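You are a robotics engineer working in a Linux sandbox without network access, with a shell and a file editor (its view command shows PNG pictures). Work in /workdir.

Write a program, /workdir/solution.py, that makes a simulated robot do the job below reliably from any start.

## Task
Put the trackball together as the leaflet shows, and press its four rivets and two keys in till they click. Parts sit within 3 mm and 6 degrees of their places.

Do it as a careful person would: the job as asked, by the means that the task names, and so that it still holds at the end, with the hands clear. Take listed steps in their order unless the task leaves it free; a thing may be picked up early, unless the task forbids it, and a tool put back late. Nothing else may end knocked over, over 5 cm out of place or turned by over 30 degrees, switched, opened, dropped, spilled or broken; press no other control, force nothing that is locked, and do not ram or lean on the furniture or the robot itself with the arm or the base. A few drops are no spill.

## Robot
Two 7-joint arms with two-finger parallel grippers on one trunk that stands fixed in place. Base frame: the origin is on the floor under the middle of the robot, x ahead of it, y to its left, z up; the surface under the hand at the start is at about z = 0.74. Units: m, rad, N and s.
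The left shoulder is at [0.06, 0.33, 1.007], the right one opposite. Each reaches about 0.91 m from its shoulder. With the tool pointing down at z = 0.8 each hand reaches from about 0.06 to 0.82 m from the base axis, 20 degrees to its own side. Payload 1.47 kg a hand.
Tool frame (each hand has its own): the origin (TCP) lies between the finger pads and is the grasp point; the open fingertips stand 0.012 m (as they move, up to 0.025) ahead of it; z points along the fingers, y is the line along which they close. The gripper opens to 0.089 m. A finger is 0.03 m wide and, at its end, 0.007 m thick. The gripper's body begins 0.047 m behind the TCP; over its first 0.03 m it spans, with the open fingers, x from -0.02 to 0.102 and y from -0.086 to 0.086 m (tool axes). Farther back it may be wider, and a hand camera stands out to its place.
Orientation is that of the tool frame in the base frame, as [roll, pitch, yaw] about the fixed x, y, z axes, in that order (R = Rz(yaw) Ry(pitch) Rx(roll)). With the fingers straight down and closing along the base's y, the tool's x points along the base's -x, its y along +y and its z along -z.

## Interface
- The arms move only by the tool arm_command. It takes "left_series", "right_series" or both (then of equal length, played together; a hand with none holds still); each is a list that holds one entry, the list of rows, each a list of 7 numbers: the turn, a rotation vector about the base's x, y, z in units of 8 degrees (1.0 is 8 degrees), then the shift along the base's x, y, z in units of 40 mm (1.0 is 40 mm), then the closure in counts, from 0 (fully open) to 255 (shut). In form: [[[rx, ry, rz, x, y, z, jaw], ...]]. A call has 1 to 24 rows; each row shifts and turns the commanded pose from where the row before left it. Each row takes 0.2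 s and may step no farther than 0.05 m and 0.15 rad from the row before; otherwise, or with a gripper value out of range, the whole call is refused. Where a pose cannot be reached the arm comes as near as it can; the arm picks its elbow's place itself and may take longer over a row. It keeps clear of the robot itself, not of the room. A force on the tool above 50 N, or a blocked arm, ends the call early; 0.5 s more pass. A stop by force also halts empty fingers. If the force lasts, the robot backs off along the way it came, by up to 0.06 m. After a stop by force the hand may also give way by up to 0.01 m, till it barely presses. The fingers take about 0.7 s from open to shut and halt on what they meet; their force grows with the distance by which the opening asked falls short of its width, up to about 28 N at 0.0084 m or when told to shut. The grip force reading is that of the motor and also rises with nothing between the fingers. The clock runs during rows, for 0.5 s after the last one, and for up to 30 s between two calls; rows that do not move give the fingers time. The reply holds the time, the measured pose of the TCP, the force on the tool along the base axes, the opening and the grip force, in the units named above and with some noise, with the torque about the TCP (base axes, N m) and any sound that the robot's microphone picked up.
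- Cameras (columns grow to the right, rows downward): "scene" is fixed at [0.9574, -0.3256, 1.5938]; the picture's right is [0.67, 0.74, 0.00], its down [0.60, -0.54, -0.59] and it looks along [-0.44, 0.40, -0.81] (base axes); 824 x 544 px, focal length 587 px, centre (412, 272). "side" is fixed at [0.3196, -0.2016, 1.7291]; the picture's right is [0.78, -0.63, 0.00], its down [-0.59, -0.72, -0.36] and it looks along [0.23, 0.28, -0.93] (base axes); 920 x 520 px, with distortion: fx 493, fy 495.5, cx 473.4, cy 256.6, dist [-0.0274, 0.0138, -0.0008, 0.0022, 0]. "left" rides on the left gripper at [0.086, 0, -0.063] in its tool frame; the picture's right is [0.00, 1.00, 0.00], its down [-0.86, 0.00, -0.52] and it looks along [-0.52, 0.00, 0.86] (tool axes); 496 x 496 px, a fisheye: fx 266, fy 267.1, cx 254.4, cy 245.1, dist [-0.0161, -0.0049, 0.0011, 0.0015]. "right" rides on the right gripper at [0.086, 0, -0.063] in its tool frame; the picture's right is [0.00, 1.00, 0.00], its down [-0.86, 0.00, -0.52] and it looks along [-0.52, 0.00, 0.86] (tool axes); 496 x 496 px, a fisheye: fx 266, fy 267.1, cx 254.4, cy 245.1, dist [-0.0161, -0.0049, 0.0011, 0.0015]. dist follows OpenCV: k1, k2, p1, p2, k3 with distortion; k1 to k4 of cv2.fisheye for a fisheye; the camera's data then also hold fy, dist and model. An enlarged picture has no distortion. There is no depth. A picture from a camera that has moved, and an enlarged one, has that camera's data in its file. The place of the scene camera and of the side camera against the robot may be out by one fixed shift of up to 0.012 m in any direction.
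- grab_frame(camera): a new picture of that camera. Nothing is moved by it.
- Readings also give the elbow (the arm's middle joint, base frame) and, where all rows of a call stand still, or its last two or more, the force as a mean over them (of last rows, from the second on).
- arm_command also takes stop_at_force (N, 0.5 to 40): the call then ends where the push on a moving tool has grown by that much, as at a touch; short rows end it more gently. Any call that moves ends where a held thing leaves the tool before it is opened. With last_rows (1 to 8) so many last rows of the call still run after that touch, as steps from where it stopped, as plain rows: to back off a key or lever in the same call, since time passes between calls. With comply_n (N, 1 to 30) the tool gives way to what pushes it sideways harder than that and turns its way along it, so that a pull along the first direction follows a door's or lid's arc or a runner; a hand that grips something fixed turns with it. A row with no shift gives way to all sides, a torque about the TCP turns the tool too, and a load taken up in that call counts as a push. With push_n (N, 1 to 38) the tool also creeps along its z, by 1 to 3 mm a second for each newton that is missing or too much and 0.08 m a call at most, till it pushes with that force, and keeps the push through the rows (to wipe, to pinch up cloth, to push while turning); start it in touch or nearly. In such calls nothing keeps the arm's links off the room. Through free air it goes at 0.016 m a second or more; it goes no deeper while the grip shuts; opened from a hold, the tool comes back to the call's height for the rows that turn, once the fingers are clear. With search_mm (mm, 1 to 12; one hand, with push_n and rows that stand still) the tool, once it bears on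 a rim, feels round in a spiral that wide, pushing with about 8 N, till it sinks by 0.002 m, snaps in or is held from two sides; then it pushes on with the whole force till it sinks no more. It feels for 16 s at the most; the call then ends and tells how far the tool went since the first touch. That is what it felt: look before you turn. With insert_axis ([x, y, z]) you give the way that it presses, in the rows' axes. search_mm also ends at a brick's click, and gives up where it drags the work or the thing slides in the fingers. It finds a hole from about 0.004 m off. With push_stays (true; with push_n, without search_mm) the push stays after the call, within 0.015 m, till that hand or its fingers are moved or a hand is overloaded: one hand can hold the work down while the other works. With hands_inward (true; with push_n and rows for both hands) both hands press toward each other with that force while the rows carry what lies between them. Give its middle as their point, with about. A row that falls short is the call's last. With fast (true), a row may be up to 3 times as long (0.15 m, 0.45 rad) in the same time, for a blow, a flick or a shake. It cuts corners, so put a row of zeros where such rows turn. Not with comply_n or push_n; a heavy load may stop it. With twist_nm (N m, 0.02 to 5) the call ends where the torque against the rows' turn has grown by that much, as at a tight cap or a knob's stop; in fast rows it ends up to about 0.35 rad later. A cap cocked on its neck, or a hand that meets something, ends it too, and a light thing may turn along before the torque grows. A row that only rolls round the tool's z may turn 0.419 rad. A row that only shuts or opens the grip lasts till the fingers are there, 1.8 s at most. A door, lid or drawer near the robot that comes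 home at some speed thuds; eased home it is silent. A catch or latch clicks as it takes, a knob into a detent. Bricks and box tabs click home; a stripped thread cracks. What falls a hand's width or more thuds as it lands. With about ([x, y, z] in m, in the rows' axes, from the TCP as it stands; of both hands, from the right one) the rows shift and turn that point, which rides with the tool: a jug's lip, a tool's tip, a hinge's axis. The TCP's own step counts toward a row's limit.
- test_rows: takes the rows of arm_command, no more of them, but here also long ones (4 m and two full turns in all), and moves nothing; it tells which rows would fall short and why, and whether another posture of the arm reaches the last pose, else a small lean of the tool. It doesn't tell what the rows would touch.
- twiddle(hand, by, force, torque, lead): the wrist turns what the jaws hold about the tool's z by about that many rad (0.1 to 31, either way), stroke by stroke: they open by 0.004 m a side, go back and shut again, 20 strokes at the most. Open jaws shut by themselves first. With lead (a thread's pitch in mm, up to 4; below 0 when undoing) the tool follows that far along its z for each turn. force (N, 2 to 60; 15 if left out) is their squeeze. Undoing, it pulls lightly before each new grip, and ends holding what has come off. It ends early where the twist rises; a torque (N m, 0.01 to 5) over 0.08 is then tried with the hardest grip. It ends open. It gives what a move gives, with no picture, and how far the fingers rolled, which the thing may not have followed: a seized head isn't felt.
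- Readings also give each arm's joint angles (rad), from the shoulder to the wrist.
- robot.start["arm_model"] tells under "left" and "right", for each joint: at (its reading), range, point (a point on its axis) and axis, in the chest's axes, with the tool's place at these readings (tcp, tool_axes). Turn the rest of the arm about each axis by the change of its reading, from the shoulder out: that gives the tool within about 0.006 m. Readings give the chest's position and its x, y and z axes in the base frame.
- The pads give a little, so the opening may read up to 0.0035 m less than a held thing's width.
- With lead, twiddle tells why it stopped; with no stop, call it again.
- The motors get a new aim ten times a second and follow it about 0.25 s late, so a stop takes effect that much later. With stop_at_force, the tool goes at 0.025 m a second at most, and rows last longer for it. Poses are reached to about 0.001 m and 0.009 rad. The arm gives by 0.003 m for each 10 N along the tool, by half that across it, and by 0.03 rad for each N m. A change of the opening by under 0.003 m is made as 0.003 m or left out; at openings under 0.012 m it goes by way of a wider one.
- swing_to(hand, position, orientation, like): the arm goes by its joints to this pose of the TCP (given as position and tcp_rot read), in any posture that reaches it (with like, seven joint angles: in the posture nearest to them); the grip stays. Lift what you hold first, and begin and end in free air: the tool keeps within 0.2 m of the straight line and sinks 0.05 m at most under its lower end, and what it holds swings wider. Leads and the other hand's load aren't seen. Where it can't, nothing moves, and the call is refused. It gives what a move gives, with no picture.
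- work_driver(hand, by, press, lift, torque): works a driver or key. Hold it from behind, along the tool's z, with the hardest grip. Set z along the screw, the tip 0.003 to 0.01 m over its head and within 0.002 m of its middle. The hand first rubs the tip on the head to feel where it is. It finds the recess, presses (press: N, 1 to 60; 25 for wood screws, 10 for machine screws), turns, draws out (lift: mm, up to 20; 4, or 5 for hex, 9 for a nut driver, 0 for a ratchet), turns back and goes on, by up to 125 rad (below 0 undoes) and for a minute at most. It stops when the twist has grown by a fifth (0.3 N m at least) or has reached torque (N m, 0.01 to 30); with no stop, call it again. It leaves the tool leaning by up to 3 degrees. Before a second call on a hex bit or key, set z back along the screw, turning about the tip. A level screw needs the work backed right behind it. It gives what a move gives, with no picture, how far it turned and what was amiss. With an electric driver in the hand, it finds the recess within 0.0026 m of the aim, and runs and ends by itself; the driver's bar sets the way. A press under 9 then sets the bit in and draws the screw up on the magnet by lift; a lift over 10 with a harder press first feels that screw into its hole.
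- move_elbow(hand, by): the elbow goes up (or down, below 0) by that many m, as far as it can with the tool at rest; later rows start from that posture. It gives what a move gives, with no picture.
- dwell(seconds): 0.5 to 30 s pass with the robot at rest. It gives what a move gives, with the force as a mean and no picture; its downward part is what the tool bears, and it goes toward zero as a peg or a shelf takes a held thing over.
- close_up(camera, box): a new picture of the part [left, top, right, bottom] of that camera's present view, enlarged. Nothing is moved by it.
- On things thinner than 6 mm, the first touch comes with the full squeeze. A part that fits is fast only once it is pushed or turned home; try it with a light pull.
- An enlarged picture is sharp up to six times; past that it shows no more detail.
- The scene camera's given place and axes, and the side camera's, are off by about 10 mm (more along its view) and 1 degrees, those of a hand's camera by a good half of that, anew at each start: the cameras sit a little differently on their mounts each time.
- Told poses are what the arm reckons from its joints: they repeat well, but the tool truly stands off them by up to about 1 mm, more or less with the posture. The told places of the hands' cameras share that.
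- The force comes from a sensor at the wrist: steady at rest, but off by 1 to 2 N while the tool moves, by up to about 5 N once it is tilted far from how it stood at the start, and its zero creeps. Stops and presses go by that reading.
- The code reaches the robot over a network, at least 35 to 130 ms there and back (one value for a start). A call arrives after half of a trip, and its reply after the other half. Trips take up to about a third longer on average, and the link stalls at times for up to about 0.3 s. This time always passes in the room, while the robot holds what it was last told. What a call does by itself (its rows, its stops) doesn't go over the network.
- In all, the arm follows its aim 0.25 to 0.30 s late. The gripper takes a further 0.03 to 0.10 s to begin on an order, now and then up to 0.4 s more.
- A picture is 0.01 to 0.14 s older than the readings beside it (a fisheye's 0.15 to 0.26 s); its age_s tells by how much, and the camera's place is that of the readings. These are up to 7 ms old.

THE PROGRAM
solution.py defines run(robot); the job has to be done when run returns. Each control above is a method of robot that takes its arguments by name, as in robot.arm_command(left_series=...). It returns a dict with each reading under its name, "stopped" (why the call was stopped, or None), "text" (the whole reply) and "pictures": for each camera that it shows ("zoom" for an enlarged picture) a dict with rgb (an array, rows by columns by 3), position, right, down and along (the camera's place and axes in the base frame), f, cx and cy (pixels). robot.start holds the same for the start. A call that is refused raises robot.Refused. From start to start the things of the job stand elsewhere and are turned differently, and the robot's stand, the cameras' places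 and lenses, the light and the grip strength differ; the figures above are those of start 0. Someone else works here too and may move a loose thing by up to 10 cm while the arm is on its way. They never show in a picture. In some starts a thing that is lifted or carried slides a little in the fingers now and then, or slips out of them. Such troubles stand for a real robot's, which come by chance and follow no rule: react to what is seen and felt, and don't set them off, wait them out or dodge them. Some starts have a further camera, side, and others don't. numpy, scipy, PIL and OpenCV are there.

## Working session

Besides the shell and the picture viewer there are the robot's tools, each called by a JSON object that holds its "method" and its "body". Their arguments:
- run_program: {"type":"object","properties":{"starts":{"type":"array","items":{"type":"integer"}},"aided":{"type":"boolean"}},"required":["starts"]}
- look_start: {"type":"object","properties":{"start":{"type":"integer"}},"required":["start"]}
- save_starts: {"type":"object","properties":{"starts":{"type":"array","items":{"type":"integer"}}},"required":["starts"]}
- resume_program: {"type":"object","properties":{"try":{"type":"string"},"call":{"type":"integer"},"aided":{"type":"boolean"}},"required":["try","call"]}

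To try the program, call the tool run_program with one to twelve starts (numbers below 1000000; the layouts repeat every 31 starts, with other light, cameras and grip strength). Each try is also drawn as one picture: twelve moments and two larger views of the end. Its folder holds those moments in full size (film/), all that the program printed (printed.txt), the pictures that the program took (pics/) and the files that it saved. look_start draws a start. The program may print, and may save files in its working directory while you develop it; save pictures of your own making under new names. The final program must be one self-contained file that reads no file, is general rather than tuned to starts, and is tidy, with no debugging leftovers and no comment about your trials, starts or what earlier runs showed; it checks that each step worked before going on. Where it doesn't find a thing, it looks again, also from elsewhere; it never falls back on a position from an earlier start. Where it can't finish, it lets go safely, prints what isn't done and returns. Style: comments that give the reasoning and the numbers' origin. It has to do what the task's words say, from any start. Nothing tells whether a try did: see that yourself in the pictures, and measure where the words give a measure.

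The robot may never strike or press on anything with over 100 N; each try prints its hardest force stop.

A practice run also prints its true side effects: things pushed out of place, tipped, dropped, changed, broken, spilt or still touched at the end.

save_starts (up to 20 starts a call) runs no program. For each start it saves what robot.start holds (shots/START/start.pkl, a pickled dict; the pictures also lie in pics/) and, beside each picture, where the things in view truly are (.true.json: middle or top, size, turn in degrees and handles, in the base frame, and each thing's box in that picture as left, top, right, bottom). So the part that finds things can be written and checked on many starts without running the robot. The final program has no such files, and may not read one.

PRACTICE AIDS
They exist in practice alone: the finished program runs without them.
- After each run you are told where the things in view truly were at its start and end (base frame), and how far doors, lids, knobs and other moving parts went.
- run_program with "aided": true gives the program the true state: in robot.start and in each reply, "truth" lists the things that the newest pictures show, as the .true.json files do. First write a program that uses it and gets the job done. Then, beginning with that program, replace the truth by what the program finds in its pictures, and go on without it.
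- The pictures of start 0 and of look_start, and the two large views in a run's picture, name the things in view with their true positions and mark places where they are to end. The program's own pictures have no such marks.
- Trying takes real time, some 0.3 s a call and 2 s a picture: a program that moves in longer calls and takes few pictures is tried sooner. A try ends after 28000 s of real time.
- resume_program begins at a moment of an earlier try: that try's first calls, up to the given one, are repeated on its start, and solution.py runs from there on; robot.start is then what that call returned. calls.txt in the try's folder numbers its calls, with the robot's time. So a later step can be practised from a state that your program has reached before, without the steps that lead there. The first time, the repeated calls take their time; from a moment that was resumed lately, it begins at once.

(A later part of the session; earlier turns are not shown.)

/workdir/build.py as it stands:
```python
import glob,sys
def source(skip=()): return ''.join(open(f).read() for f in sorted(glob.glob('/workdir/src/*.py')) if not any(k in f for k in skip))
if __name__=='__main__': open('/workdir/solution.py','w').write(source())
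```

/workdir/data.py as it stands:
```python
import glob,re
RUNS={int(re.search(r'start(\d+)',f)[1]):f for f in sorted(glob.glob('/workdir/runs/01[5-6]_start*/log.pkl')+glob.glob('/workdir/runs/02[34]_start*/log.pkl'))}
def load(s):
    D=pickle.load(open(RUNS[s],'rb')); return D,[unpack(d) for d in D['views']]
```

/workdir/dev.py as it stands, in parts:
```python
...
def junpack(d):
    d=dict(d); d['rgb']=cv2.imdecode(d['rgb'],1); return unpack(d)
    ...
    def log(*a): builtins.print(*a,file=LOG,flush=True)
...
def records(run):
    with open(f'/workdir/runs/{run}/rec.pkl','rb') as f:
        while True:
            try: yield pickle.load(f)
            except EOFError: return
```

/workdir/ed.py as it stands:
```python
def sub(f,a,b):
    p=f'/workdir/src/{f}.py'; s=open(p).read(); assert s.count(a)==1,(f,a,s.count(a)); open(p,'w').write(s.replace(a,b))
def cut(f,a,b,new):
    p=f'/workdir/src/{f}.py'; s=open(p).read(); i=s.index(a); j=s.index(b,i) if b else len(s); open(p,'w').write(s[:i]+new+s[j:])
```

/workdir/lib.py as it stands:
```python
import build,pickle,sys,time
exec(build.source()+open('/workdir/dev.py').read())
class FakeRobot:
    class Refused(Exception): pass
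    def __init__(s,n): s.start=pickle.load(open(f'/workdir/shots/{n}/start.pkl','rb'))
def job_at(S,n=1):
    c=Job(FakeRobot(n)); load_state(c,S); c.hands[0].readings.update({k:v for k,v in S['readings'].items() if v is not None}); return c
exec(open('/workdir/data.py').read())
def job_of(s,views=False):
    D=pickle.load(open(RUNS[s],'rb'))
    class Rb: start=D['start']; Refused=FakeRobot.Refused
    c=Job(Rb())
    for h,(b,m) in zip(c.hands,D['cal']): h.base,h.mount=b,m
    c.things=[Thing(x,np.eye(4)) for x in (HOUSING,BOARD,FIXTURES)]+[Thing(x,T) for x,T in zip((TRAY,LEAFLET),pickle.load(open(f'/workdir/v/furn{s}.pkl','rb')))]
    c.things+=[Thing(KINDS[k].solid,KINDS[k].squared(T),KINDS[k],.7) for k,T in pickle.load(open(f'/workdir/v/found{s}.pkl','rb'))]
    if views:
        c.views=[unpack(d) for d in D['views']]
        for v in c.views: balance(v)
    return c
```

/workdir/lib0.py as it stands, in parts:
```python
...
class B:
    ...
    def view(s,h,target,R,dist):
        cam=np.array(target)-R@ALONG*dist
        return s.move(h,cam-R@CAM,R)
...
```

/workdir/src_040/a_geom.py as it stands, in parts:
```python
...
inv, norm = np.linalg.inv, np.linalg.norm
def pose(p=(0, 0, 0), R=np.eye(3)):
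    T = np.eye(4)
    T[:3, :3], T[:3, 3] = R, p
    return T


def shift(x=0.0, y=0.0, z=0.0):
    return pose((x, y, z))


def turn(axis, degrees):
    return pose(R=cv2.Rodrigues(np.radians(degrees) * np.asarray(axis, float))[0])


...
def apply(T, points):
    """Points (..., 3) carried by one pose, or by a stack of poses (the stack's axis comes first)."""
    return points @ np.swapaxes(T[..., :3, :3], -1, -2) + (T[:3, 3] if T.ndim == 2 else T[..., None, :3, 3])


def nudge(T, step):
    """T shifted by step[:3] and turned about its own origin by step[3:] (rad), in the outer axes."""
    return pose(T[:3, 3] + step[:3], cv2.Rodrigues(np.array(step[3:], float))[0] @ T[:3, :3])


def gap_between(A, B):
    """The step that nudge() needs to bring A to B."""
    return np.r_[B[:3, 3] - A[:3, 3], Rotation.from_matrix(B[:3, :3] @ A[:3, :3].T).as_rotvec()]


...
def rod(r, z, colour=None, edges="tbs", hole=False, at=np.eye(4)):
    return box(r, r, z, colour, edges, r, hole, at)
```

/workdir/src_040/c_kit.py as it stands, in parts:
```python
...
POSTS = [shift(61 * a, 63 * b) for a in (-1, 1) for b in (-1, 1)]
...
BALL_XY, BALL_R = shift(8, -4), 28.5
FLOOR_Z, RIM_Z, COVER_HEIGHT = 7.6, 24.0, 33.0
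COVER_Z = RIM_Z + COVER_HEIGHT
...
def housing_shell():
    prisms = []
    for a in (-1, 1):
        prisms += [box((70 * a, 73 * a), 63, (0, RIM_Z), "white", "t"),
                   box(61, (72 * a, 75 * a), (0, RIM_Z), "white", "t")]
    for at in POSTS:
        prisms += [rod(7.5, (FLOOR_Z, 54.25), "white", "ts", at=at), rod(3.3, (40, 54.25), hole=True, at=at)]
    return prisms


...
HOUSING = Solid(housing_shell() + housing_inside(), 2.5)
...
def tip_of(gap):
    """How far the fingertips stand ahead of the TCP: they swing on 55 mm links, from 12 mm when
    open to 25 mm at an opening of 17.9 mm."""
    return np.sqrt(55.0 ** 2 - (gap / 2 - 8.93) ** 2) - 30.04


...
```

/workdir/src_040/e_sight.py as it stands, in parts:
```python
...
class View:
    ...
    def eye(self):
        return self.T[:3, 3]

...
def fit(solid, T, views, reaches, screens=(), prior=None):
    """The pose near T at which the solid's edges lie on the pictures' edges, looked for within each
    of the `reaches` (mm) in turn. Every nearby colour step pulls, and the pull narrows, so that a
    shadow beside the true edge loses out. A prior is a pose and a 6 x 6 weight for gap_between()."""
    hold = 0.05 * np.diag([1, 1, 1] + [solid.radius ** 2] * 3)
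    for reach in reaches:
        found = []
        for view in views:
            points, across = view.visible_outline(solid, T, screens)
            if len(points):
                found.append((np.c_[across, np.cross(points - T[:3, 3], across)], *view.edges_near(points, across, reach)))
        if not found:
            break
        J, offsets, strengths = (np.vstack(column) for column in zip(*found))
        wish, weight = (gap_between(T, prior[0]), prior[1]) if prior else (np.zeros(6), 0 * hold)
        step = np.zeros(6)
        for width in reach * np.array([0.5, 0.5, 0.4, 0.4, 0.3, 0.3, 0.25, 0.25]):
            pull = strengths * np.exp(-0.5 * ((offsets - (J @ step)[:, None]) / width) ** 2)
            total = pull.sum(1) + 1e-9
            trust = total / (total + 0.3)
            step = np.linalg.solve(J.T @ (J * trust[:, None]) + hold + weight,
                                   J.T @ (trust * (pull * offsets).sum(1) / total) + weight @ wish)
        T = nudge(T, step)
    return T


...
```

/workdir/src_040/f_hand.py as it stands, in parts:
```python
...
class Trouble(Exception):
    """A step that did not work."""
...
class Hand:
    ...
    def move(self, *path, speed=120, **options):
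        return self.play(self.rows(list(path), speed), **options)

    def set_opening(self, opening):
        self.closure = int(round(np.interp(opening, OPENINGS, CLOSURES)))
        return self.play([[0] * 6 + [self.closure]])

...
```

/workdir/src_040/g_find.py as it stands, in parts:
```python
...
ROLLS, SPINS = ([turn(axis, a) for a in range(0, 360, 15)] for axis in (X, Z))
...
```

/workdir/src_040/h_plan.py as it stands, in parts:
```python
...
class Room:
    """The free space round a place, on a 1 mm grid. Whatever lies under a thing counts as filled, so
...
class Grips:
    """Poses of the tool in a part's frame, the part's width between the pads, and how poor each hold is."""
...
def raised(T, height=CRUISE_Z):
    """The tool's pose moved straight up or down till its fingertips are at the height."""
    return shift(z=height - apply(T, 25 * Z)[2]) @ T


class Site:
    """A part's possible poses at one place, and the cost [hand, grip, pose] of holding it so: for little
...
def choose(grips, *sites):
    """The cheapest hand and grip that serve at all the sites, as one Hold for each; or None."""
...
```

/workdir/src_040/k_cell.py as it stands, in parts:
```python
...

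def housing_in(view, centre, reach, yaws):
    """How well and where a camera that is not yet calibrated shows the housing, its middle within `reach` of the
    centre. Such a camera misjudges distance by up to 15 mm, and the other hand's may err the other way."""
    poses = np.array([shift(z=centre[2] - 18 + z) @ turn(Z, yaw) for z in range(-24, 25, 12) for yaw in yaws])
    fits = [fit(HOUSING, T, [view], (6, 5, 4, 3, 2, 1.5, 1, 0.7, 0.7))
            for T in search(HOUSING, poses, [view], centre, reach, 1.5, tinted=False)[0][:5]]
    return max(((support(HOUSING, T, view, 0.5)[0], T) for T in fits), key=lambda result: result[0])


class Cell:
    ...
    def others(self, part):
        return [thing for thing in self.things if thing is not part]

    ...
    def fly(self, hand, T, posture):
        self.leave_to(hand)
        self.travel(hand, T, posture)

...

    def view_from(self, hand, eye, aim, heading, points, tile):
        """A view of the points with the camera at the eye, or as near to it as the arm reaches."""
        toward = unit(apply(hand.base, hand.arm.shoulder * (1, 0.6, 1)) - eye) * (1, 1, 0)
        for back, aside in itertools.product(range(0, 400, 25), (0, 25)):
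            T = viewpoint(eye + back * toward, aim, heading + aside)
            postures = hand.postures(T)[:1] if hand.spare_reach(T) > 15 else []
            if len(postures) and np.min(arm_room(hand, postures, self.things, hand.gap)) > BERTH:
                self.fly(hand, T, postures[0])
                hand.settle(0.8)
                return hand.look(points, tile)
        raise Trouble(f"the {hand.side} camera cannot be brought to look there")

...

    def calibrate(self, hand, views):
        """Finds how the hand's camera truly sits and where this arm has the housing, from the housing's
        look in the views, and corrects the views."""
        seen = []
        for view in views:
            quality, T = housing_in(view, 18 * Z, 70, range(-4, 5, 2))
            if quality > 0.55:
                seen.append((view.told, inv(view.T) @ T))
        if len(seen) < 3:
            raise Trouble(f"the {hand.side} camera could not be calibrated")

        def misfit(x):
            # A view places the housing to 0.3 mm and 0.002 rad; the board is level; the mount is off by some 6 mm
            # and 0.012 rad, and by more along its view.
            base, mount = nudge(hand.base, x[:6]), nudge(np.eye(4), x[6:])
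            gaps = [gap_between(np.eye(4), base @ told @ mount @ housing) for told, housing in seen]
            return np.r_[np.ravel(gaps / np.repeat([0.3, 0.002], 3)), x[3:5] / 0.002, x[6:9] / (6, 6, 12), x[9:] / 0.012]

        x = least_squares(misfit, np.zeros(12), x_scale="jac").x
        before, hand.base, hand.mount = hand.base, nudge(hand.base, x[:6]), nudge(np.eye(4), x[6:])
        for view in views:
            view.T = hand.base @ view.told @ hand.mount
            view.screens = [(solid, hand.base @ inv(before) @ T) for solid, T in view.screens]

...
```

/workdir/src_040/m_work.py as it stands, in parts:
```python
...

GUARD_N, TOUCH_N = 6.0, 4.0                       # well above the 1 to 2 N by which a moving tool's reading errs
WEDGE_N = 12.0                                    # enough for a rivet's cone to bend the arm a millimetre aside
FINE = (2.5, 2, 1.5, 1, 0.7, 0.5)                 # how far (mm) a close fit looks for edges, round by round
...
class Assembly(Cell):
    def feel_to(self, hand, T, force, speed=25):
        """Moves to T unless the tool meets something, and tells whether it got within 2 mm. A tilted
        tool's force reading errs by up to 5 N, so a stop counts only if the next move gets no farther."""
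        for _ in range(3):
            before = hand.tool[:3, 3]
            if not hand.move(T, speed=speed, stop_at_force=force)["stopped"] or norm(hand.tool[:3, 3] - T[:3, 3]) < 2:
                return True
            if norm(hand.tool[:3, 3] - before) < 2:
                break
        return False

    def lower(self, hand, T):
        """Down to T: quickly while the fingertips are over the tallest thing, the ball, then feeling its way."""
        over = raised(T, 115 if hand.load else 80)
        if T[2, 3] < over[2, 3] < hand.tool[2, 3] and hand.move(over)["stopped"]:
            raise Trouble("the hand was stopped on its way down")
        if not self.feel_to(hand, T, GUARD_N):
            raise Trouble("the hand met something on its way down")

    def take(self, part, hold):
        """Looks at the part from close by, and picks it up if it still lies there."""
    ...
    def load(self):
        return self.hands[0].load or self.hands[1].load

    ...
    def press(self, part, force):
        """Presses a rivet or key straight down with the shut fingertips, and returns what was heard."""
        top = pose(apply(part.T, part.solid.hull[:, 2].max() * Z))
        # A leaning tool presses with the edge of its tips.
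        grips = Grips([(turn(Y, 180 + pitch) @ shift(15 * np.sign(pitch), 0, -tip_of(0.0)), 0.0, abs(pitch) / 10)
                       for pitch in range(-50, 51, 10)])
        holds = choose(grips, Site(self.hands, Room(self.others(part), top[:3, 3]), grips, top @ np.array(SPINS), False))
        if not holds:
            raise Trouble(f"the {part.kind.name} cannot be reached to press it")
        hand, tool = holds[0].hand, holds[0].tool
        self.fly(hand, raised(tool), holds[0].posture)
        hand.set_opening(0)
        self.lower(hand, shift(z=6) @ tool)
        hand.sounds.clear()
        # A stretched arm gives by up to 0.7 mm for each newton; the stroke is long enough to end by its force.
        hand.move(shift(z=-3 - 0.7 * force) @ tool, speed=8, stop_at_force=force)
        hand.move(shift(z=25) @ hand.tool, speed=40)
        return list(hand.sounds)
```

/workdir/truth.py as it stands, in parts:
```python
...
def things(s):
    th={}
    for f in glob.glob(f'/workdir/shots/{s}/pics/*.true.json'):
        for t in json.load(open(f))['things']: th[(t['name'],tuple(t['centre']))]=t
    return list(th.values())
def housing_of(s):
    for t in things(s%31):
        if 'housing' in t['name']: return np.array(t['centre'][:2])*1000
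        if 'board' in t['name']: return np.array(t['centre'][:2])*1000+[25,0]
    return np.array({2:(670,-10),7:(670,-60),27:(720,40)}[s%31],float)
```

```bash
cd /workdir && cat src/h_plan.py; cat r9.py; cat sim2.py | head -90
```

```text
# ----------------------------------------------------------------------------------------------
# Planning: ways to grip each part, and which of them fit where it lies and where it is to go.
# ----------------------------------------------------------------------------------------------

# One finger's collision points, from the middle of its pad's tip edge: first the pad's corners.
FINGER = np.array([(x, y, z) for x in (-15, 15) for y in (0, 7) for z in (0, -PAD_LENGTH)]
                  + [(x, 13, z) for x in (-11, 11) for z in (-9, -PAD_LENGTH)]
                  + [(x, y, 0) for x in np.linspace(-15, 15, 16) for y in (0, 3.5, 7)]
                  + [(x, y, z) for x in (-15, 15) for y in (0, 7) for z in np.arange(-2, -PAD_LENGTH, -2.5)]
                  + [(x, 7, -4.5) for x in np.linspace(-12, 12, 7)]
                  + [(x, 13, -9) for x in np.linspace(-11, 11, 9)]
                  + [(x, 13, z) for x in (-11, 0, 11) for z in np.arange(-13, -PAD_LENGTH, -4)]
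                  + [(x, 0, z) for x in (-8, 0, 8) for z in (-6, -13, -21, -29)], np.float32)
CORNERS = 12
# Balls (x, y, z, r) round the gripper's body, the box on its one side, the camera and the wrist.
BODY = np.array([(4, y, z, 29) for y in (-30, 0, 30) for z in (-70, -100)]
                + [(0, y, -140, 43) for y in (-16, 16)] + [(0, 0, z, 52) for z in (-185, -235)]
                + [(-40, 0, z, 23) for z in (-85, -105)] + [(92, 0, -74, 30), (60, 0, -105, 26)], np.float32)
ARM_R, BERTH = 60.0, 20.0                         # a swinging arm keeps this berth from everything
PLAY = 4.5                                        # by how much the open jaws are wider than the part
BACK_OFF = 60.0                                   # from here the camera sees the part past the fingertips
APPROACH = (0, 12, 30, BACK_OFF)                  # the way in is checked at these steps, each under a finger's length
HOVER = 38.0                                      # over its seat, every part clears all that is in the housing
LEAST_CLEARANCE = 0.25                            # a last resort: the hand is placed to about 0.5 mm
LOW_Z = 45.0                                      # carried no lower, a part clears small ones that have been moved
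CRUISE_Z = 150.0                                  # a swing may sink by 50, and a part hangs 35 under the tips


def finger_points(gaps, count=None):
    """Both fingers' points in the tool's frame, for each of the openings."""
    points = FINGER[:count] + np.stack([0 * gaps, gaps / 2, tip_of(gaps)], -1)[:, None].astype(np.float32)
    return np.concatenate([points, points * np.float32([1, -1, 1])], 1)


def body_balls(gaps):
    """The BODY and the links, which run from each finger's root to a knuckle 60 to 86 mm out."""
    root = np.stack([0 * gaps, gaps / 2 + 6, tip_of(gaps) - 44, 0 * gaps + 16], -1)[:, None]
    knuckle = np.stack([0 * gaps, 44 + 0.3 * gaps, 0 * gaps - 55, 0 * gaps + 20], -1)[:, None]
    links = root + np.array([0, 0.33, 0.67, 1])[:, None] * (knuckle - root)
    return np.concatenate([np.tile(BODY, (len(gaps), 1, 1)), links, links * (1, -1, 1, 1)], 1)


def distance_to(things, points, within):
    """The points' distances from the table, the wall and the things; exact where it is less than `within`."""
    result = np.minimum(points[..., 2] - TABLE_Z, points[..., 1] - WALL_Y)
    for thing in things:
        local = apply(inv(thing.T), points)
        near = ((local > thing.solid.hull.min(0) - within) & (local < thing.solid.hull.max(0) + within)).all(-1)
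        result[near] = np.minimum(result[near], thing.solid.distance(local[near]))
    return result


def arm_balls(hand, postures, gap):
    """For each of the postures, balls (x, y, z, r) in the base frame: six each along the arm's column, upper
    arm, elbow (whose motor stands out sideways) and forearm, then those round the hand and what it holds."""
    tools, joints, axes = hand.arm.forward(postures)
    shoulder, elbow, wrist, bulge = joints[:, [1]], joints[:, [3]], joints[:, [5]], ARM_R * axes[:, [3]]
    links = ((shoulder - 270 * Z, shoulder), (shoulder, elbow), (elbow - bulge, elbow + bulge), (elbow, wrist))
    balls = np.vstack([body_balls(np.array([gap]))[0], [(0, 0, 10, 25 + gap / 2)]])
    if hand.load:
        balls = np.vstack([balls, np.pad(apply(inv(hand.grip), hand.load.solid.face[::3, :3]), ((0, 0), (0, 1)))])
    places = np.hstack([a + np.linspace(0, 1, 6)[:, None] * (b - a) for a, b in links] + [apply(tools, balls[:, :3])])
    return np.dstack([places, np.tile(np.r_[np.full(24, ARM_R), balls[:, 3]], (len(postures), 1))])


def arm_room(hand, postures, things, gap):
    """For each of the postures, the room (mm) round the arm from its elbow on and beside the other,
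    parked arm; and the room round the hand with what it holds."""
    balls = arm_balls(hand, postures, gap)[:, 12:]
    places, radii = balls[..., :3], balls[..., 3]
    room = distance_to(things, apply(hand.base, places), 100) - radii
    beside = (norm(places[:, :, None] - hand.neighbour[:, :3], axis=3) - hand.neighbour[:, 3]).min(2) - radii
    return np.minimum(room[:, :12].min(1), beside.min(1)), room[:, 12:].min(1)


class Room:
    """The free space round a place, on a 1 mm grid. Whatever lies under a thing counts as filled, so
    a hand that has room can always go straight up."""
    AMPLE, HALF, TOP = 5, 100, 100

    def __init__(self, things, centre):
        self.things, self.low = things, np.r_[np.round(centre[:2]) - self.HALF, TABLE_Z - 2]
        shape = np.array([2 * self.HALF, 2 * self.HALF, self.TOP])
        field = np.tile(np.minimum(np.arange(self.TOP) - 2, self.AMPLE).astype(np.float32), (*shape[:2], 1))
        for thing in things:
            for (body, holes), hull in zip(thing.solid.bodies, thing.solid.hulls):
                corners = apply(thing.T, hull) - self.low
                first = np.maximum(corners.min(0) - self.AMPLE, 0).astype(int)
                last = np.minimum(corners.max(0) + self.AMPLE + 2, shape).astype(int)
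                for x in range(first[0], last[0] if (last > first).all() else 0, 16):
                    block = np.s_[x:min(x + 16, last[0]), first[1]:last[1], first[2]:last[2]]
                    local = apply(inv(thing.T), np.moveaxis(np.mgrid[block], 0, -1) + self.low)
                    distance = np.max([body.distance(local)] + [-hole.distance(local) for hole in holes], 0)
                    field[block] = np.minimum(field[block], distance)
        self.field = np.minimum.accumulate(field[..., ::-1], 2)[..., ::-1]

    def at(self, points):
        return map_coordinates(self.field, np.moveaxis(points - self.low, -1, 0), order=1, mode="nearest")

    def clearance(self, tools, gaps):
        """The least room (mm, AMPLE at most) round the hand at each of the tool poses. The quick
        tests come first, and weed out most poses."""
        result = np.full(len(tools), float(self.AMPLE))
        for test in ("corners", "body", "fingers"):
            left = np.nonzero(result > 0)[0]
            for some in np.split(left, range(500, len(left), 500)):
                if test == "body":
                    balls = body_balls(gaps[some])
                    room = distance_to(self.things, apply(tools[some], balls[..., :3]), 60) - balls[..., 3]
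                else:
                    room = self.at(apply(tools[some], finger_points(gaps[some], CORNERS if test == "corners" else None)))
                result[some] = np.minimum(result[some], room.min(1))
        return result


class Grips:
    """Poses of the tool in a part's frame, the part's width between the pads, and how poor each hold is."""

    def __init__(self, entries):
        self.T, self.width, self.cost = (np.array(column) for column in zip(*entries))
        self.limit = np.inf                       # the most that a grip and its hold at a site may cost


def patch(x, z):
    """Points 1 mm apart over the ranges x and z of the plane midway between the pads."""
    return np.array([(a, 0, b) for a in np.linspace(*x, int(x[1] - x[0]) + 1) for b in np.linspace(*z, int(z[1] - z[0]) + 1)])


def pinch(solid, frame, width, contact, cost=0.0, pitches=range(0, 360, 15)):
    """Grips that close along the frame's y on the `contact` points, with the tool pitched about y
    and the pads set deeper or aside. A hold is better the farther inside the pads' edges the contact
    lies, and the wider it is spread against turning."""
    entries = []
    for pitch in pitches:
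        x, _, z = apply(turn(Y, -pitch), contact).T
        for depth in [d for d in (3.5, 5, 7, 10, 14, 19) if d < np.ptp(z) + 8]:
            for aside in x[z < z.min() + depth].mean() + np.arange(-12, 13, 2):
                inside = np.minimum(z.min() + depth - z, 15 - np.abs(x - aside))
                if inside.max() >= 2.9:
                    breadth = np.sqrt(x[inside > 0.5].var() + z[inside > 0.5].var())
                    entries.append((frame @ turn(Y, pitch) @ shift(aside, 0, z.min() + depth - tip_of(width)), width,
                                    cost + 8 / min(inside.max(), 9) + 4 / (min(breadth, 6) + 1)))
    # The fingers must meet the part on the contact alone, and pass it on their way in.
    tools, fits = np.array([entry[0] for entry in entries]), True
    for gap, back, least in [(width + 0.6, 0, 0.1)] + [(width + PLAY, back, 1.0) for back in (0, 7, 15)]:
        fits &= solid.distance(apply(tools @ shift(z=-back), finger_points(np.array([gap]))[0])).min(1) > least
    return [entry for entry, good in zip(entries, fits) if good]


def both_ways(entries):
    """Each grip also with the camera on the other side."""
    return entries + [(T @ turn(Z, 180), width, cost) for T, width, cost in entries]


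def cover_grips():
    """The cover is too wide for the jaws. They take the bridge between the key holes, each pad with one
    corner in a hole, or else reach through the ball's hole and pinch from there to an outer wall."""
    entries = []
    for pitch, depth in itertools.product(range(-50, 51, 10), (4.5, 6, 8)):
        slope = np.radians(max(abs(pitch), 1))
        # Where the top of the cover cuts the pad, measured level from the pad's lowest corner.
        short, long = depth * np.tan(slope), min(depth / np.tan(slope), 30 / np.cos(slope) - depth * np.tan(slope))
        half, side = (short + long) / 2, 1 if pitch >= 0 else -1
        dipped = shift(side * (long - short) / 2, 0, COVER_HEIGHT - depth) @ turn(Y, 180 + pitch) @ shift(15 * side)
        cost = 2 + 8 / depth
        if half < 9.6:
            entries.append((shift(-51) @ dipped @ shift(z=-tip_of(29.8)), 29.8, cost))
        for yaw, wall in ((0, 79), (90, 81), (180, 71), (270, 65)):
            rim = np.sqrt(27.5 ** 2 - half ** 2)
            entries.append((BALL_XY @ turn(Z, yaw) @ shift(y=(wall + rim) / 2) @ dipped @ shift(z=-tip_of(wall - rim)),
                            wall - rim, cost))
    return both_ways(entries)


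@functools.cache
def grips_of(name):
    solid, across_x = KINDS[name].solid, turn(Z, 90)
    if name in ("encoder", "idler"):
        # A roller is best held by its ends: it cannot roll away, and the jaws centre it lengthwise.
        end = 24.0 if name == "encoder" else 17.1
        disc = patch((-7, 7), (-7, 7))
        entries = both_ways(pinch(solid, shift((end - 17.1) / 2) @ across_x, end + 17.1, disc[norm(disc, axis=1) < 7.5], pitches=[180]))
        entries += pinch(solid, np.eye(4), 16, np.vstack([patch((-17, -12), (0, 0)), patch((12, 17), (0, 0))]), 4, range(120, 241, 15))
        if name == "encoder":
            # In a tight place there may be room only round its wheel: across that, or on the faces of its rim.
            entries += pinch(solid, np.eye(4), 26, patch((22, 24), (0, 0)), 6, range(105, 256, 15))
            entries += both_ways(pinch(solid, shift(23) @ across_x, 2, patch((-4, 4), (9, 13)), 7, [180]))
    elif name == "sensor":
        entries = both_ways(pinch(solid, across_x, 22, np.vstack([patch((0, 0), (-9, 16)), patch((-5, 5), (-16, -9))]))
                            + pinch(solid, shift(y=-2), 5.6, patch((-7, 7), (4.5, 14.5)), 1)
                            + pinch(solid, np.eye(4), 10, patch((-11, 11), (-16, -9)), 1))
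    elif name == "switch":
        entries = (pinch(solid, np.eye(4), 12, patch((-10, 10), (-10, 6))) + pinch(solid, across_x, 20, patch((-6, 6), (-10, 6)))
                   + both_ways(pinch(solid, shift(z=-2) @ turn(X, 90), 16, patch((4, 10), (-6, 6)), 3)))
    elif name == "key":
        entries = pinch(solid, np.eye(4), 28, patch((-18, 18), (3, 5))) + pinch(solid, across_x, 36, patch((-14, 14), (3, 5)))
    elif name == "rivet":
        # It is put in by its head; by its stem or its ends it can be got out of a tight place.
        # Where its head hides its stem from the camera, a swivel in the fingers cannot be seen.
        head = pinch(solid, np.eye(4), 14, patch((0, 0), (3.5, 11)), pitches=range(0, 360, 10))
        entries = ([(T, width, cost + 5 * (angle(apply(T, CAMERA), Z) < 30)) for T, width, cost in head]
                   + pinch(solid, np.eye(4), 5.9, patch((0, 0), (-8, 3)), 3, range(-90, 91, 15))
                   + both_ways(pinch(solid, turn(X, 90), 23, patch((0, 0), (0, 0)), 3, [270])))
    elif name == "ball":
        entries = pinch(solid, np.eye(4), 2 * BALL_R, patch((0, 0), (0, 0)), pitches=[180])
    else:
        entries = cover_grips()
    return Grips(entries)


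def raised(T, height=CRUISE_Z):
    """The tool's pose moved straight up or down till its fingertips are at the height."""
    return shift(z=height - apply(T, 25 * Z)[2]) @ T


class Site:
    """A part's possible poses at one place, and the cost [hand, grip, pose] of holding it so: for little
    room, a poor view, a leaning tool and a stretched arm; infinite where it cannot be done."""

    def __init__(self, hands, room, grips, poses, taking, extra=0.0):
        self.hands, self.room, self.poses, self.taking, self.postures = hands, room, poses, taking, {}
        self.tools = poses[None].astype(np.float32) @ grips.T[:, None].astype(np.float32)
        lean = angle(self.tools[..., :3, 2], -Z)
        spare = np.array([hand.spare_reach(self.tools) for hand in hands])
        wanted = (lean < 68) & (spare.max(0) > 8)
        if not taking:
            # The open jaws leave straight up, so they have to stand level.
            wanted &= np.abs(self.tools[..., 2, 1]) < 0.2
        tools, width = self.tools[wanted], np.broadcast_to(grips.width[:, None], wanted.shape)[wanted]
        least = room.clearance(tools, width)
        for back in APPROACH if taking else (0,):
            free = least > LEAST_CLEARANCE
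            least[free] = np.minimum(least[free], room.clearance(tools[free] @ shift(z=-back), width[free] + PLAY))
        # A seat is placed better than a loose part and what stands round it, by some half a millimetre.
        cramped = np.where(least > LEAST_CLEARANCE, 3 / np.maximum(least - 0.5 * taking, 0.1), np.inf)
        # The camera should look down by 30 degrees or more, and see a loose part past all else.
        place, over = poses[:, :3, 3].mean(0), tools @ shift(z=-BACK_OFF) if taking else shift(z=HOVER) @ tools
        sight = unit(apply(over, CAMERA[None])[:, 0] - place)
        hidden = taking & (room.at(place + np.arange(12, 80, 3)[:, None, None] * sight).min(0) < 0.5)
        cost = np.full(wanted.shape, np.inf)
        cost[wanted] = cramped + 10 * np.maximum(0.5 - sight[:, 2], 0) + 15 * hidden
        self.cost = np.where(spare > 8, extra + cost + (lean / 40) ** 2 + 25 / np.maximum(spare, 1), np.inf)
        self.onward = 0.0                         # for each pose, what it costs to go on from there

    def offers(self, grips):
        """The costs of the holds that keep within the grips' limit."""
        return np.where(self.cost + grips.cost[:, None] < grips.limit, self.cost + self.onward, np.inf)

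    def only(self, k):
        """The site with its k-th pose alone."""
        site = copy.copy(self)
        site.poses, site.tools, site.cost, site.postures = self.poses[k:k + 1], self.tools[:, k:k + 1], self.cost[..., k:k + 1], {}
        return site

    def confirm(self, h, g, k):
        """Whether the arm has a posture for this; if not, all holds with the same turn are struck out."""
        hand, tool = self.hands[h], self.tools[g, k].astype(float)
        if (h, g, k) not in self.postures:
            self.postures[h, g, k] = descent(hand, tool, BACK_OFF * self.taking, self.room.things)
        if self.postures[h, g, k] is None:
            self.cost[h][np.abs(self.tools - self.tools[g, k])[..., :3, :3].max((2, 3)) < 0.05] = np.inf
        return self.postures[h, g, k] is not None


def descent(hand, tool, back, things):
    """The arm's posture at cruising height from which it can come straight down, and then by `back`
    along the tool, to this pose, with its joints well off their stops and the arm in the free."""
    path = inv(hand.base) @ np.array([tool, tool @ shift(z=-back), raised(tool @ shift(z=-back))])
    for posture in hand.postures(tool)[:2]:
        q, reached = hand.arm.solve(path, np.tile(posture, (3, 1)), 25)
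        arm, body = arm_room(hand, q, things, 60.0)
        if reached.all() and hand.arm.off_stops(q) > 0.12 and np.ptp(q, axis=0).max() < 0.9 and min(*arm, body[2]) > BERTH:
            return q[2]
    return None


class Hold:
    """One choice out of a Site."""

    def __init__(self, site, grips, h, g, k):
        self.hand, self.pose, self.posture = site.hands[h], site.poses[k], site.postures[h, g, k]
        self.grip, self.width, self.room = grips.T[g], grips.width[g], site.room
        self.tool, self.cost = site.tools[g, k].astype(float), site.cost[h, g, k] + grips.cost[g] / 2


def choose(grips, *sites):
    """The cheapest hand and grip that serve at all the sites, as one Hold for each; or None."""
    while True:
        offers = [site.offers(grips) for site in sites]
        total = grips.cost + sum(offer.min(2) for offer in offers)
        h, g = np.unravel_index(total.argmin(), total.shape)
        if np.isinf(total[h, g]):
            return None
        picks = [offer[h, g].argmin() for offer in offers]
        if all(site.confirm(h, g, k) for site, k in zip(sites, picks)):
            return [Hold(site, grips, h, g, k) for site, k in zip(sites, picks)]


# For a part at the end of the arms' reach, the tool may be off a grip by a roll and a pitch (degrees). Each degree of
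# roll gains some 4 mm, and is well within the pads' friction; the pitches fill in between the grips' own steps.
SLANTS = list(itertools.product((0, 7, -7, 14, -14), (0, 5, -5)))


def lying_site(hands, room, grips, part, slant, failed):
    """The holds on a loose part, with the tool off each grip by the slant. It rolls about the one
    fingertip so that the other goes deeper. Holds within some 20 mm and 20 degrees of the `failed` ones cost more."""
    askew, (roll, pitch) = copy.copy(grips), slant
    tips = np.array([shift(0, -np.sign(roll) * width / 2, tip_of(width) - 3) for width in grips.width])
    askew.T = grips.T @ tips @ turn(X, roll) @ turn(Y, pitch) @ inv(tips)
    touching = part.solid.distance(apply(askew.T, finger_points(grips.width + PLAY))).min(1) < 0.6 * any(slant)
    site = Site(hands, room, askew, part.T @ part.kind.twins, True, np.where(touching, np.inf, 0.2 * abs(roll))[:, None])
    for hold in failed:
        site.cost += 8 * np.exp(-(((site.tools - hold.tool) * (2, 2, 2, 0.05)) ** 2).sum((2, 3)))
    return site


def opening_for(part, hold):
    """The opening for the way in. A fingertip that comes in 2 mm aside would nudge the part away, so the
    room is shared out between the part and what stands round it."""
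    tools, crowding, least = np.array([hold.tool @ shift(z=-back) for back in APPROACH]), {}, np.inf
    for opening in hold.width + PLAY + np.arange(0, 6, 1.5):
        gaps = np.full(len(tools), opening)
        own = part.solid.distance(apply(inv(part.T) @ tools, finger_points(gaps))).min()
        least = min(least, hold.room.clearance(tools, gaps).min())
        crowding[opening] = 1 / max(own, 0.01) + 1 / max(least, 0.01)
    return min(crowding, key=crowding.get)


def seat_site(hands, room, grips, kind, seat):
    poses = np.vstack([shift(z=drop) @ seat @ kind.twins for drop in kind.drops])
    return Site(hands, room, grips, poses, False, 0.3 * np.repeat(kind.drops, len(kind.twins)))


# What points up when a part is laid down to be taken for its seat: its top, unless told here. An encoder
# leans by 7 degrees on its wheel. A rivet rests on its head's rim and its tip, which lifts the head by 17.
READY = {"rivet": (1, 0, 0.31), "encoder": (0.12, 0, 1)}
# Other stable ways to lie, for a part that cannot be turned so far in one go. A key leans on its flange.
BETWEEN = {"rivet": [X], "key": [(1, 0, 0.27), (0, 1, 0.27)], "switch": [X, Y], "sensor": [Y]}


def free_spots(part, others):
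    """A few places on the board and their merits, the best first: with room round them, on the part's side,
    and well away from the table's near edge, over which a part that slips could roll."""
    spots = np.array([(x, y, 0) for x in range(-145, 100, 15) for y in range(-285, 290, 15)], float)
    room = distance_to([thing for thing in others if thing.solid is not BOARD], spots + 90 * Z, 200)
    for thing in others:
        if thing.solid is not BOARD:
            room = np.minimum(room, thing.solid.distance(apply(inv(thing.T), spots + 5 * Z)))
    merit = (np.minimum(room - part.kind.size, 50) - 0.06 * norm(spots - (-50, 0.8 * part.middle[1], 0), axis=1)
             + 0.3 * np.minimum(spots[:, 0] + 90, 0))
    merit[BOARD.distance(spots + np.sign(spots) * 0.6 * part.kind.size) > 0] = -np.inf
    chosen = []
    while len(chosen) < 5 and np.isfinite(merit).any():
        spot = spots[merit.argmax()]
        chosen.append((spot, merit.max()))
        merit[norm(spots - spot, axis=1) < 100] = -np.inf
    return chosen


def rest_at(spot, hands, grips, part, others, source, goal):
    """The cost and the holds for laying the part down at the spot so that it can then be taken for the goal,
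    or failing that, so that it can then be laid down that way."""
    kind, room = part.kind, Room(others, spot)
    for detour, ups in ((0, [READY.get(kind.name, Z)]), (20, [part.T[2, :3]] + BETWEEN.get(kind.name, []))):
        poses = np.array([pose(spot) @ turn(Z, yaw) @ kind.lying(up) for up in ups for yaw in range(0, 360, 15)])
        poses = poses[distance_to(others, apply(shift(z=6) @ poses, part.solid.face[::5, :3]), 10).min(1) > 4]
        if not len(poses):
            break
        rest = Site(hands, room, grips, poses, True)
        first, second = ((grips.cost[:, None] + site.offers(grips).min(2)[..., None] + rest.offers(grips)).min((0, 1))
                         for site in (source, goal or source))
        for k in [k for k in np.argsort(first + second)[:8] if np.isfinite(first + second)[k]]:
            holds = choose(grips, source, rest.only(k))
            onward = holds and choose(grips, rest.only(k), goal or source)
            if onward:
                return sum(hold.cost for hold in holds + onward) + detour, holds
        if goal:
            rest.onward, goal = second, rest
    return np.inf, None


def plan_rest(hands, grips, part, others, source, goal):
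    """The best holds for laying the part down on its way to the goal; without a goal, anywhere else."""
    plans = [(cost - 0.15 * merit, holds) for spot, merit in free_spots(part, others)
             if goal or norm((spot - part.middle)[:2]) > 60
             for cost, holds in [rest_at(spot, hands, grips, part, others, source, goal)]]
    return min(plans, key=lambda plan: plan[0], default=(0, None))[1]
_run=run
def run(robot):
    trace(); del TASKS[4:]
    _run(robot)
# kinematic simulation with joints: counts the ways that are not clear
from lib import *
import collections
STAT=collections.Counter(); BADWAYS=[]
def fake_call(h,control,**a):
    if control=='swing_to': q=h.arm.solve(pose(1000*np.array(a['position']),Rotation.from_euler('xyz',a['orientation']).as_matrix()),np.array([a['like']]),15)[0][0]
    elif control=='arm_command':
        T=inv(h.base)@h.tool; q=h.joints
        for r in np.array(a[h.side+'_series'][0]):
            T=nudge(T,np.r_[r[3:6]*40,np.radians(r[:3]*8)])
        q=h.arm.solve(T,q[None],15)[0][0]
        gap=np.interp(-h.closure,-np.array(CLOSURES,float),OPENINGS); h.readings[h.side+'_finger_gap']=(max(gap,h.width) if h.load else gap)/1000
    else: return {'stopped':None}
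    T=h.arm.forward(q[None])[0][0]
    h.readings.update({h.side+'_joint angles':q.tolist(),h.side+'_position':(T[:3,3]/1000).tolist(),h.side+'_tcp_rot':Rotation.from_matrix(T[:3,:3]).as_euler('xyz').tolist()})
    return {'stopped':None}
Hand.call=fake_call; Hand.look=lambda *a:None
swing0=Hand.swing
def swing(h,q,T=None):
    c=h.cell; rm=np.min(arm_room(h,np.linspace(h.joints,q,25),c.others(h.load),h.gap),0); ok=rm.min()>=min(BERTH/(2 if h.load else 1),rm[0],rm[-1])-2; STAT['swing']+=1
    if not ok: STAT['UNCLEAR']+=1; print('   unclear',h.side,h.joints,q,[x.min().round() for x in arm_room(h,np.linspace(h.joints,q,25),c.others(h.load),h.gap)])
    if h.load:
        P=(h.base@h.arm.forward(np.linspace(h.joints,q,25))[0]); tip=apply(P,25*Z[None])[:,0]
        c.top=max(c.top,tip[:,2].max()); c.out=min(c.out,tip[:,0].min())
    swing0(h,q,T)
Hand.swing=swing
class Sim(Job):
    def travel(c,hand,T,posture):
        n=STAT['swing']; c.top=0; c.out=0; q0=hand.joints; Job.travel(c,hand,T,posture)
        STAT['load' if hand.load else 'empty',STAT['swing']-n]+=1
        if hand.load: CARRY.append((c.top,c.out,STAT['swing']-n))
    def carry(c,hand,*a):
        n=STAT['swing']; c.top=0; c.out=0; t0=time.process_time(); low=c.low_way(hand,*a); t=time.process_time()-t0; Job.carry(c,hand,*a); STAT['low',low is not None]+=1
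        if low is not None: CARRY.append((c.top,c.out,STAT['swing']-n))
        c.log[-1]+='[%s]'%('HIGH' if low is None else ','.join('%.0f'%z for z in apply(hand.base@hand.arm.forward(low)[0],25*Z[None])[:,0,2]))
    def take(c,part,hold):
        hand,back=hold.hand,hold.tool@shift(z=-BACK_OFF)
        c.fly(hand,raised(back),hold.posture); op=opening_for(part,hold); STAT['play',round(op-hold.width,1)]+=1; hand.set_opening(op); hand.move(back); hand.move(hold.tool)
        hand.load,hand.grip,hand.width=part,hold.grip,hold.width; hand.set_opening(0); hand.move(shift(z=30)@hand.tool)
        c.log.append(f'{part.kind.name[:3]}:{hold.hand.side[0]}{hold.width:.0f}/{angle(hold.tool[:3,2],-Z):.0f}({hold.cost:.0f})'); c.picks+=1
    def put_in(c,hold,seat):
        h=hold.hand; c.carry(h,shift(z=HOVER-hold.pose[2,3]+seat[2,3])@hold.tool,hold.posture); h.move(hold.tool); p=h.load; c.let_go(h,20*Z); p.T=seat; c.log[-1]+=f'>{angle(hold.tool[:3,2],-Z):.0f}({hold.cost:.0f})'; COST.append((p.kind.name,hold.cost))
    def press(c,*a): Job.press(c,*a); return ['snap']
    def audit(c,hand,*a): c.views_round(hand,30*Z,95,(135,35,-75))
    def lay_down(c,hold): Job.lay_down(c,hold); c.log[-1]+='>REST%d,%d'%tuple(hold.pose[:2,3])
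    def look_round(c,place): raise StopIteration
    def free_hands(c): return None
CARRY=[];COST=[]
def simulate(s,first=0):
    c=job_of(s); c.__class__=Sim; c.log=[]; c.picks=0; t0=time.process_time()
    for h in c.hands: h.cell=c
    for h in c.hands: c.panorama(h)
    for k,(name,seat) in enumerate(STEPS[:first]):
        p=[p for p in c.parts(name) if p.seat is None][0]; p.T=p.seat=seat; c.placed[k]=p
    try: c.assemble()
    except StopIteration: pass
    ok=len(c.placed)==15
    print(s,'OK' if ok else 'FAIL',c.picks,f'{time.process_time()-t0:.0f}s',' '.join(c.log if '-v' in sys.argv else [l for l in c.log if 'REST' in l or l[:3]=='riv']),'' if ok else [(p.kind.name,p.middle.round().tolist(),p.T[:3,2].round(2).tolist()) for p in c.parts(STEPS[min(set(range(15))-set(c.placed))][0]) if p.seat is None],flush=True)
if __name__=='__main__':
    for s in [a for a in sys.argv[2:] if a!='-v']: simulate(int(s),first=int(sys.argv[1]))
    print(STAT); C=np.array(CARRY); print('carry top',np.percentile(C[:,0],[50,75,90,97,100]).round(),'out',np.percentile(C[:,1],[50,25,10,3,0]).round())
    for k in KINDS: print(k,np.sort([x for n,x in COST if n==k]).round(1)[[0,-4,-3,-2,-1]] if sum(n==k for n,x in COST)>3 else '')
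```

```bash
cd /workdir && cat > t74.py <<'EOF'
from lib import *
import glob,truth,re
rows=[]
for f in sorted(glob.glob('runs/0[34][0459]_start*/rec.pkl')):
    run=f.split('/')[1]; s=int(run.split('start')[1]); H=np.r_[truth.housing_of(s%31),750]
    r=next(records(run),None)
    if not r or r['tag']!='stock': continue
    e=[apply(b,H)[2] for b,m,*_ in r['state']['hands']]
    try: L=open(f'runs/{run}/log.txt').read()
    except: continue
    for m in re.finditer(r' 22 FORCE tip \[(.*?)\]',L):
        p=eval(m.group(1))
        if p[0]<-55: rows.append((p[1]<0,e[int(p[1]<0)],p[2]))
a=np.array(rows)
for k in(0,1):
    b=a[a[:,0]==k]; p=np.polyfit(b[:,1],b[:,2],1); d=b[:,2]-b[:,1]; print(k,len(b),p.round(2),'raw sd',b[:,2].std().round(2),'diff',np.percentile(d,[5,25,50,75,95]).round(2))
print([t for t in truth.things(8) if 'housing' in t['name'] or 'rivet' in t['name']][:2])
EOF
python3 t74.py; cat ed.py
```

```text
0 41 [ 1.06 65.31] raw sd 1.44 diff [64.6  65.05 65.29 65.43 66.29]
1 42 [ 0.9  65.07] raw sd 1.08 diff [63.02 64.92 65.27 65.47 65.89]
[{'name': 'push rivet', 'centre': [0.49, -0.149, 0.761], 'size': [0.014, 0.014, 0.023], 'yaw': -90.0, 'tilt': 0, 'foot_top_z': [0.75, 0.773], 'box': [55, 220, 64, 230]}, {'name': 'push rivet', 'centre': [0.461, -0.222, 0.757], 'size': [0.014, 0.014, 0.023], 'yaw': 50.0, 'tilt': 90, 'foot_top_z': [0.749, 0.765], 'box': [28, 204, 36, 217]}]
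def sub(f,a,b):
    p=f'/workdir/src/{f}.py'; s=open(p).read(); assert s.count(a)==1,(f,a,s.count(a)); open(p,'w').write(s.replace(a,b))
def cut(f,a,b,new):
    p=f'/workdir/src/{f}.py'; s=open(p).read(); i=s.index(a); j=s.index(b,i) if b else len(s); open(p,'w').write(s[:i]+new+s[j:])
```

```bash
cd /workdir && cat > e1.py <<'EOF'
from ed import *
sub('c_kit','FLOOR_Z, RIM_Z, COVER_HEIGHT = 7.6, 24.0, 33.0','FLOOR_Z, RIM_Z, POST_Z, COVER_HEIGHT = 7.6, 24.0, 54.25, 33.0')
sub('c_kit','rod(7.5, (FLOOR_Z, 54.25), "white", "ts", at=at), rod(3.3, (40, 54.25), hole=True, at=at)','rod(7.5, (FLOOR_Z, POST_Z), "white", "ts", at=at), rod(3.3, (40, POST_Z), hole=True, at=at)')
s=open('src/m_work.py').read()
i=s.index('    def feel_to('); j=s.index('    def take(')
moved=s[i:j]
cut('m_work','    def feel_to(','    def take(','')
G='GUARD_N, TOUCH_N = 6.0, 4.0                       # well above the 1 to 2 N by which a moving tool\'s reading errs\n'
sub('m_work',G,'')
sub('k_cell','\n\n\ndef housing_in(','\n'+G+'\n\ndef housing_in(')
tips='''    def tips_over(self, hands, thing, top, height):
        """Brings one of the hands, its fingers shut, to the height over the thing's point `top`, and returns
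        the hold that touches this point. A leaning tool does that with the edge of its tips."""
        grips = Grips([(turn(Y, 180 + pitch) @ shift(15 * np.sign(pitch), 0, -tip_of(0.0)), 0.0, abs(pitch) / 10)
                       for pitch in range(-50, 51, 10)])
        holds = choose(grips, Site(hands, Room(self.others(thing), top), grips, pose(top) @ np.array(SPINS), False))
        if not holds:
            raise Trouble("it is out of the fingertips' reach")
        hold = holds[0]
        self.fly(hold.hand, raised(hold.tool), hold.posture)
        hold.hand.set_opening(0)
        self.lower(hold.hand, shift(z=height) @ hold.tool)
        return hold

'''
sub('k_cell','    def view_from(',moved+tips+'    def view_from(')
cut('m_work','        top = pose(apply(part.T, part.solid.hull[:, 2].max() * Z))','        hand.sounds.clear()','''        hold = self.tips_over(self.hands, part, apply(part.T, part.solid.hull[:, 2].max() * Z), 6)
        hand = hold.hand
''')
sub('m_work','hand.move(shift(z=-3 - 0.7 * force) @ tool,','hand.move(shift(z=-3 - 0.7 * force) @ hold.tool,')
cut('k_cell','    def calibrate(','        seen = []','''    def touch_post(self, hand):
        """Lightly touches the top of the housing's nearest post, and returns where the arm has that in its base frame."""
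        hold = self.tips_over([hand], self.things[0], apply(POSTS[hand.sign > 0], POST_Z * Z), 12)
        if self.feel_to(hand, shift(z=-12) @ hold.tool, GUARD_N, speed=10):
            raise Trouble(f"the {hand.side} hand did not meet the housing's post")
        point = (inv(hand.base) @ hand.tool @ inv(hold.grip))[:3, 3]
        hand.move(shift(z=25) @ hand.tool, speed=40)
        return point

    def calibrate(self, hand, views):
        """Finds how the hand's camera truly sits and where this arm has the housing, from the housing's
        look in the views, and corrects the views. They all look down, which leaves it open by some
        millimetres whether the camera or the whole arm is higher than told; a touch settles that."""
''')
cut('k_cell','        def misfit(x):','        for view in views:\n            view.T = hand.base','''        def misfit(x, touched):
            # A view places the housing to 0.3 mm and 0.002 rad, a touch to 0.2 mm; the board is level; the mount
            # is off by some 6 mm and 0.012 rad, and by more along its view.
            base, mount = nudge(before, x[:6]), nudge(np.eye(4), x[6:])
            gaps = [gap_between(np.eye(4), base @ told @ mount @ housing) for told, housing in seen]
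            return np.r_[np.ravel(gaps / np.repeat([0.3, 0.002], 3)), [(apply(base, p)[2] - POST_Z) / 0.2 for p in touched],
                         x[3:5] / 0.002, x[6:9] / (6, 6, 12), x[9:] / 0.012]

        def adjust(*touched):
            x = least_squares(misfit, np.zeros(12), x_scale="jac", args=[touched]).x
            hand.base, hand.mount = nudge(before, x[:6]), nudge(np.eye(4), x[6:])

        adjust()
        adjust(self.touch_post(hand))
''')
sub('k_cell','        seen = []\n','        seen, before = [], hand.base\n')
EOF
python3 e1.py && grep -n "def pack" -A8 dev.py && cat > t75.py <<'EOF'
from lib import *
import glob,truth,os
C='/tmp/seen.pkl'; D=pickle.load(open(C,'rb')) if os.path.exists(C) else {}
E=[]
for f in sorted(glob.glob('runs/0[34][90]_start*/rec.pkl')):
    run=f.split('/')[1]; s=int(run.split('start')[1]); H=np.r_[truth.housing_of(s%31),750]
    r=next(records(run)); c=job_at(r['pre']); views=[junpack(v) for v in r['views']]
    for k,h in enumerate(c.hands):
        own=views[4*k:4*k+4]
        for i,v in enumerate(own):
            v.told=inv(h.base)@v.T@inv(h.mount)
            if (run,k,i) not in D: D[run,k,i]=fit(HOUSING,np.eye(4),[v],(2,1.5,1,0.7,0.7))
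            v.key=(run,k,i)
        housing_in=lambda v,*a:(1,D[v.key])
        c.touch_post=lambda hand:H+apply(POSTS[hand.sign>0],POST_Z*Z)
        old=apply(h.base,H); c.calibrate(h,own); E.append([old,apply(h.base,H)])
        if abs(old[2])>2.5: print(run,k,old.round(1),E[-1][1].round(1),max(norm(gap_between(np.eye(4),v.T@inv(junpack(r['views'][4*k+i]).T)@D[v.key])[:3]) for i,v in enumerate(own)).round(2))
pickle.dump(D,open(C,'wb'))
E=np.array(E); print(np.sqrt((E**2).mean(0)).round(2),np.abs(E).max(0).round(1))
EOF
time python3 t75.py
```

```text
4:def pack(v): return dict(rgb=v.rgb,T=v.T,told=v.told,f=v.f,cx=v.middle[0]+.5,cy=v.middle[1]+.5,gain=v.gain,screens=[(2*abs(s.prisms[1].T[1,3])-7,T) for s,T in v.screens[:1]])
5-def unpack(d):
6-    v=View(d,d['T'],d['gain'],[(gripper(round(g*2)/2),T) for g,T in d['screens']]); v.told=d['told']; return v
7-def overlay(v,items,size=None,crop=None):
8-    im=(255*(v.rgb/255.)**.75).astype('u1'); k=1; o=np.zeros(2)
9-    if crop is not None:
10-        u=v.project(crop[0]); r=crop[1]*v.f/norm(crop[0]-v.eye); k=size/(2*r); o=u-r
11-        im=cv2.warpAffine(im,np.array([[k,0,-o[0]*k],[0,k,-o[1]*k]]),(size,size),flags=cv2.INTER_CUBIC)
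12-    elif size: k=size/im.shape[1]; o=np.full(2,-.5+.5/k); im=cv2.resize(im,None,fx=k,fy=k,interpolation=cv2.INTER_AREA)
040_start132 1 [-2.6  0.4  3.2] [-2.1  0.4 -0. ] 0.88
040_start136 0 [ 1.  -0.6 -3.3] [ 0.2 -0.6 -0.3] 1.1
040_start143 0 [-3.7  0.3  5.1] [-2.5  0.1 -0.1] 1.2
[[1.01 0.76 1.32]
 [0.86 0.75 0.11]] [[3.7 1.9 5.1]
 [2.5 1.9 0.3]]
real	4m31.478s
user	4m41.442s
sys	0m8.431s
```

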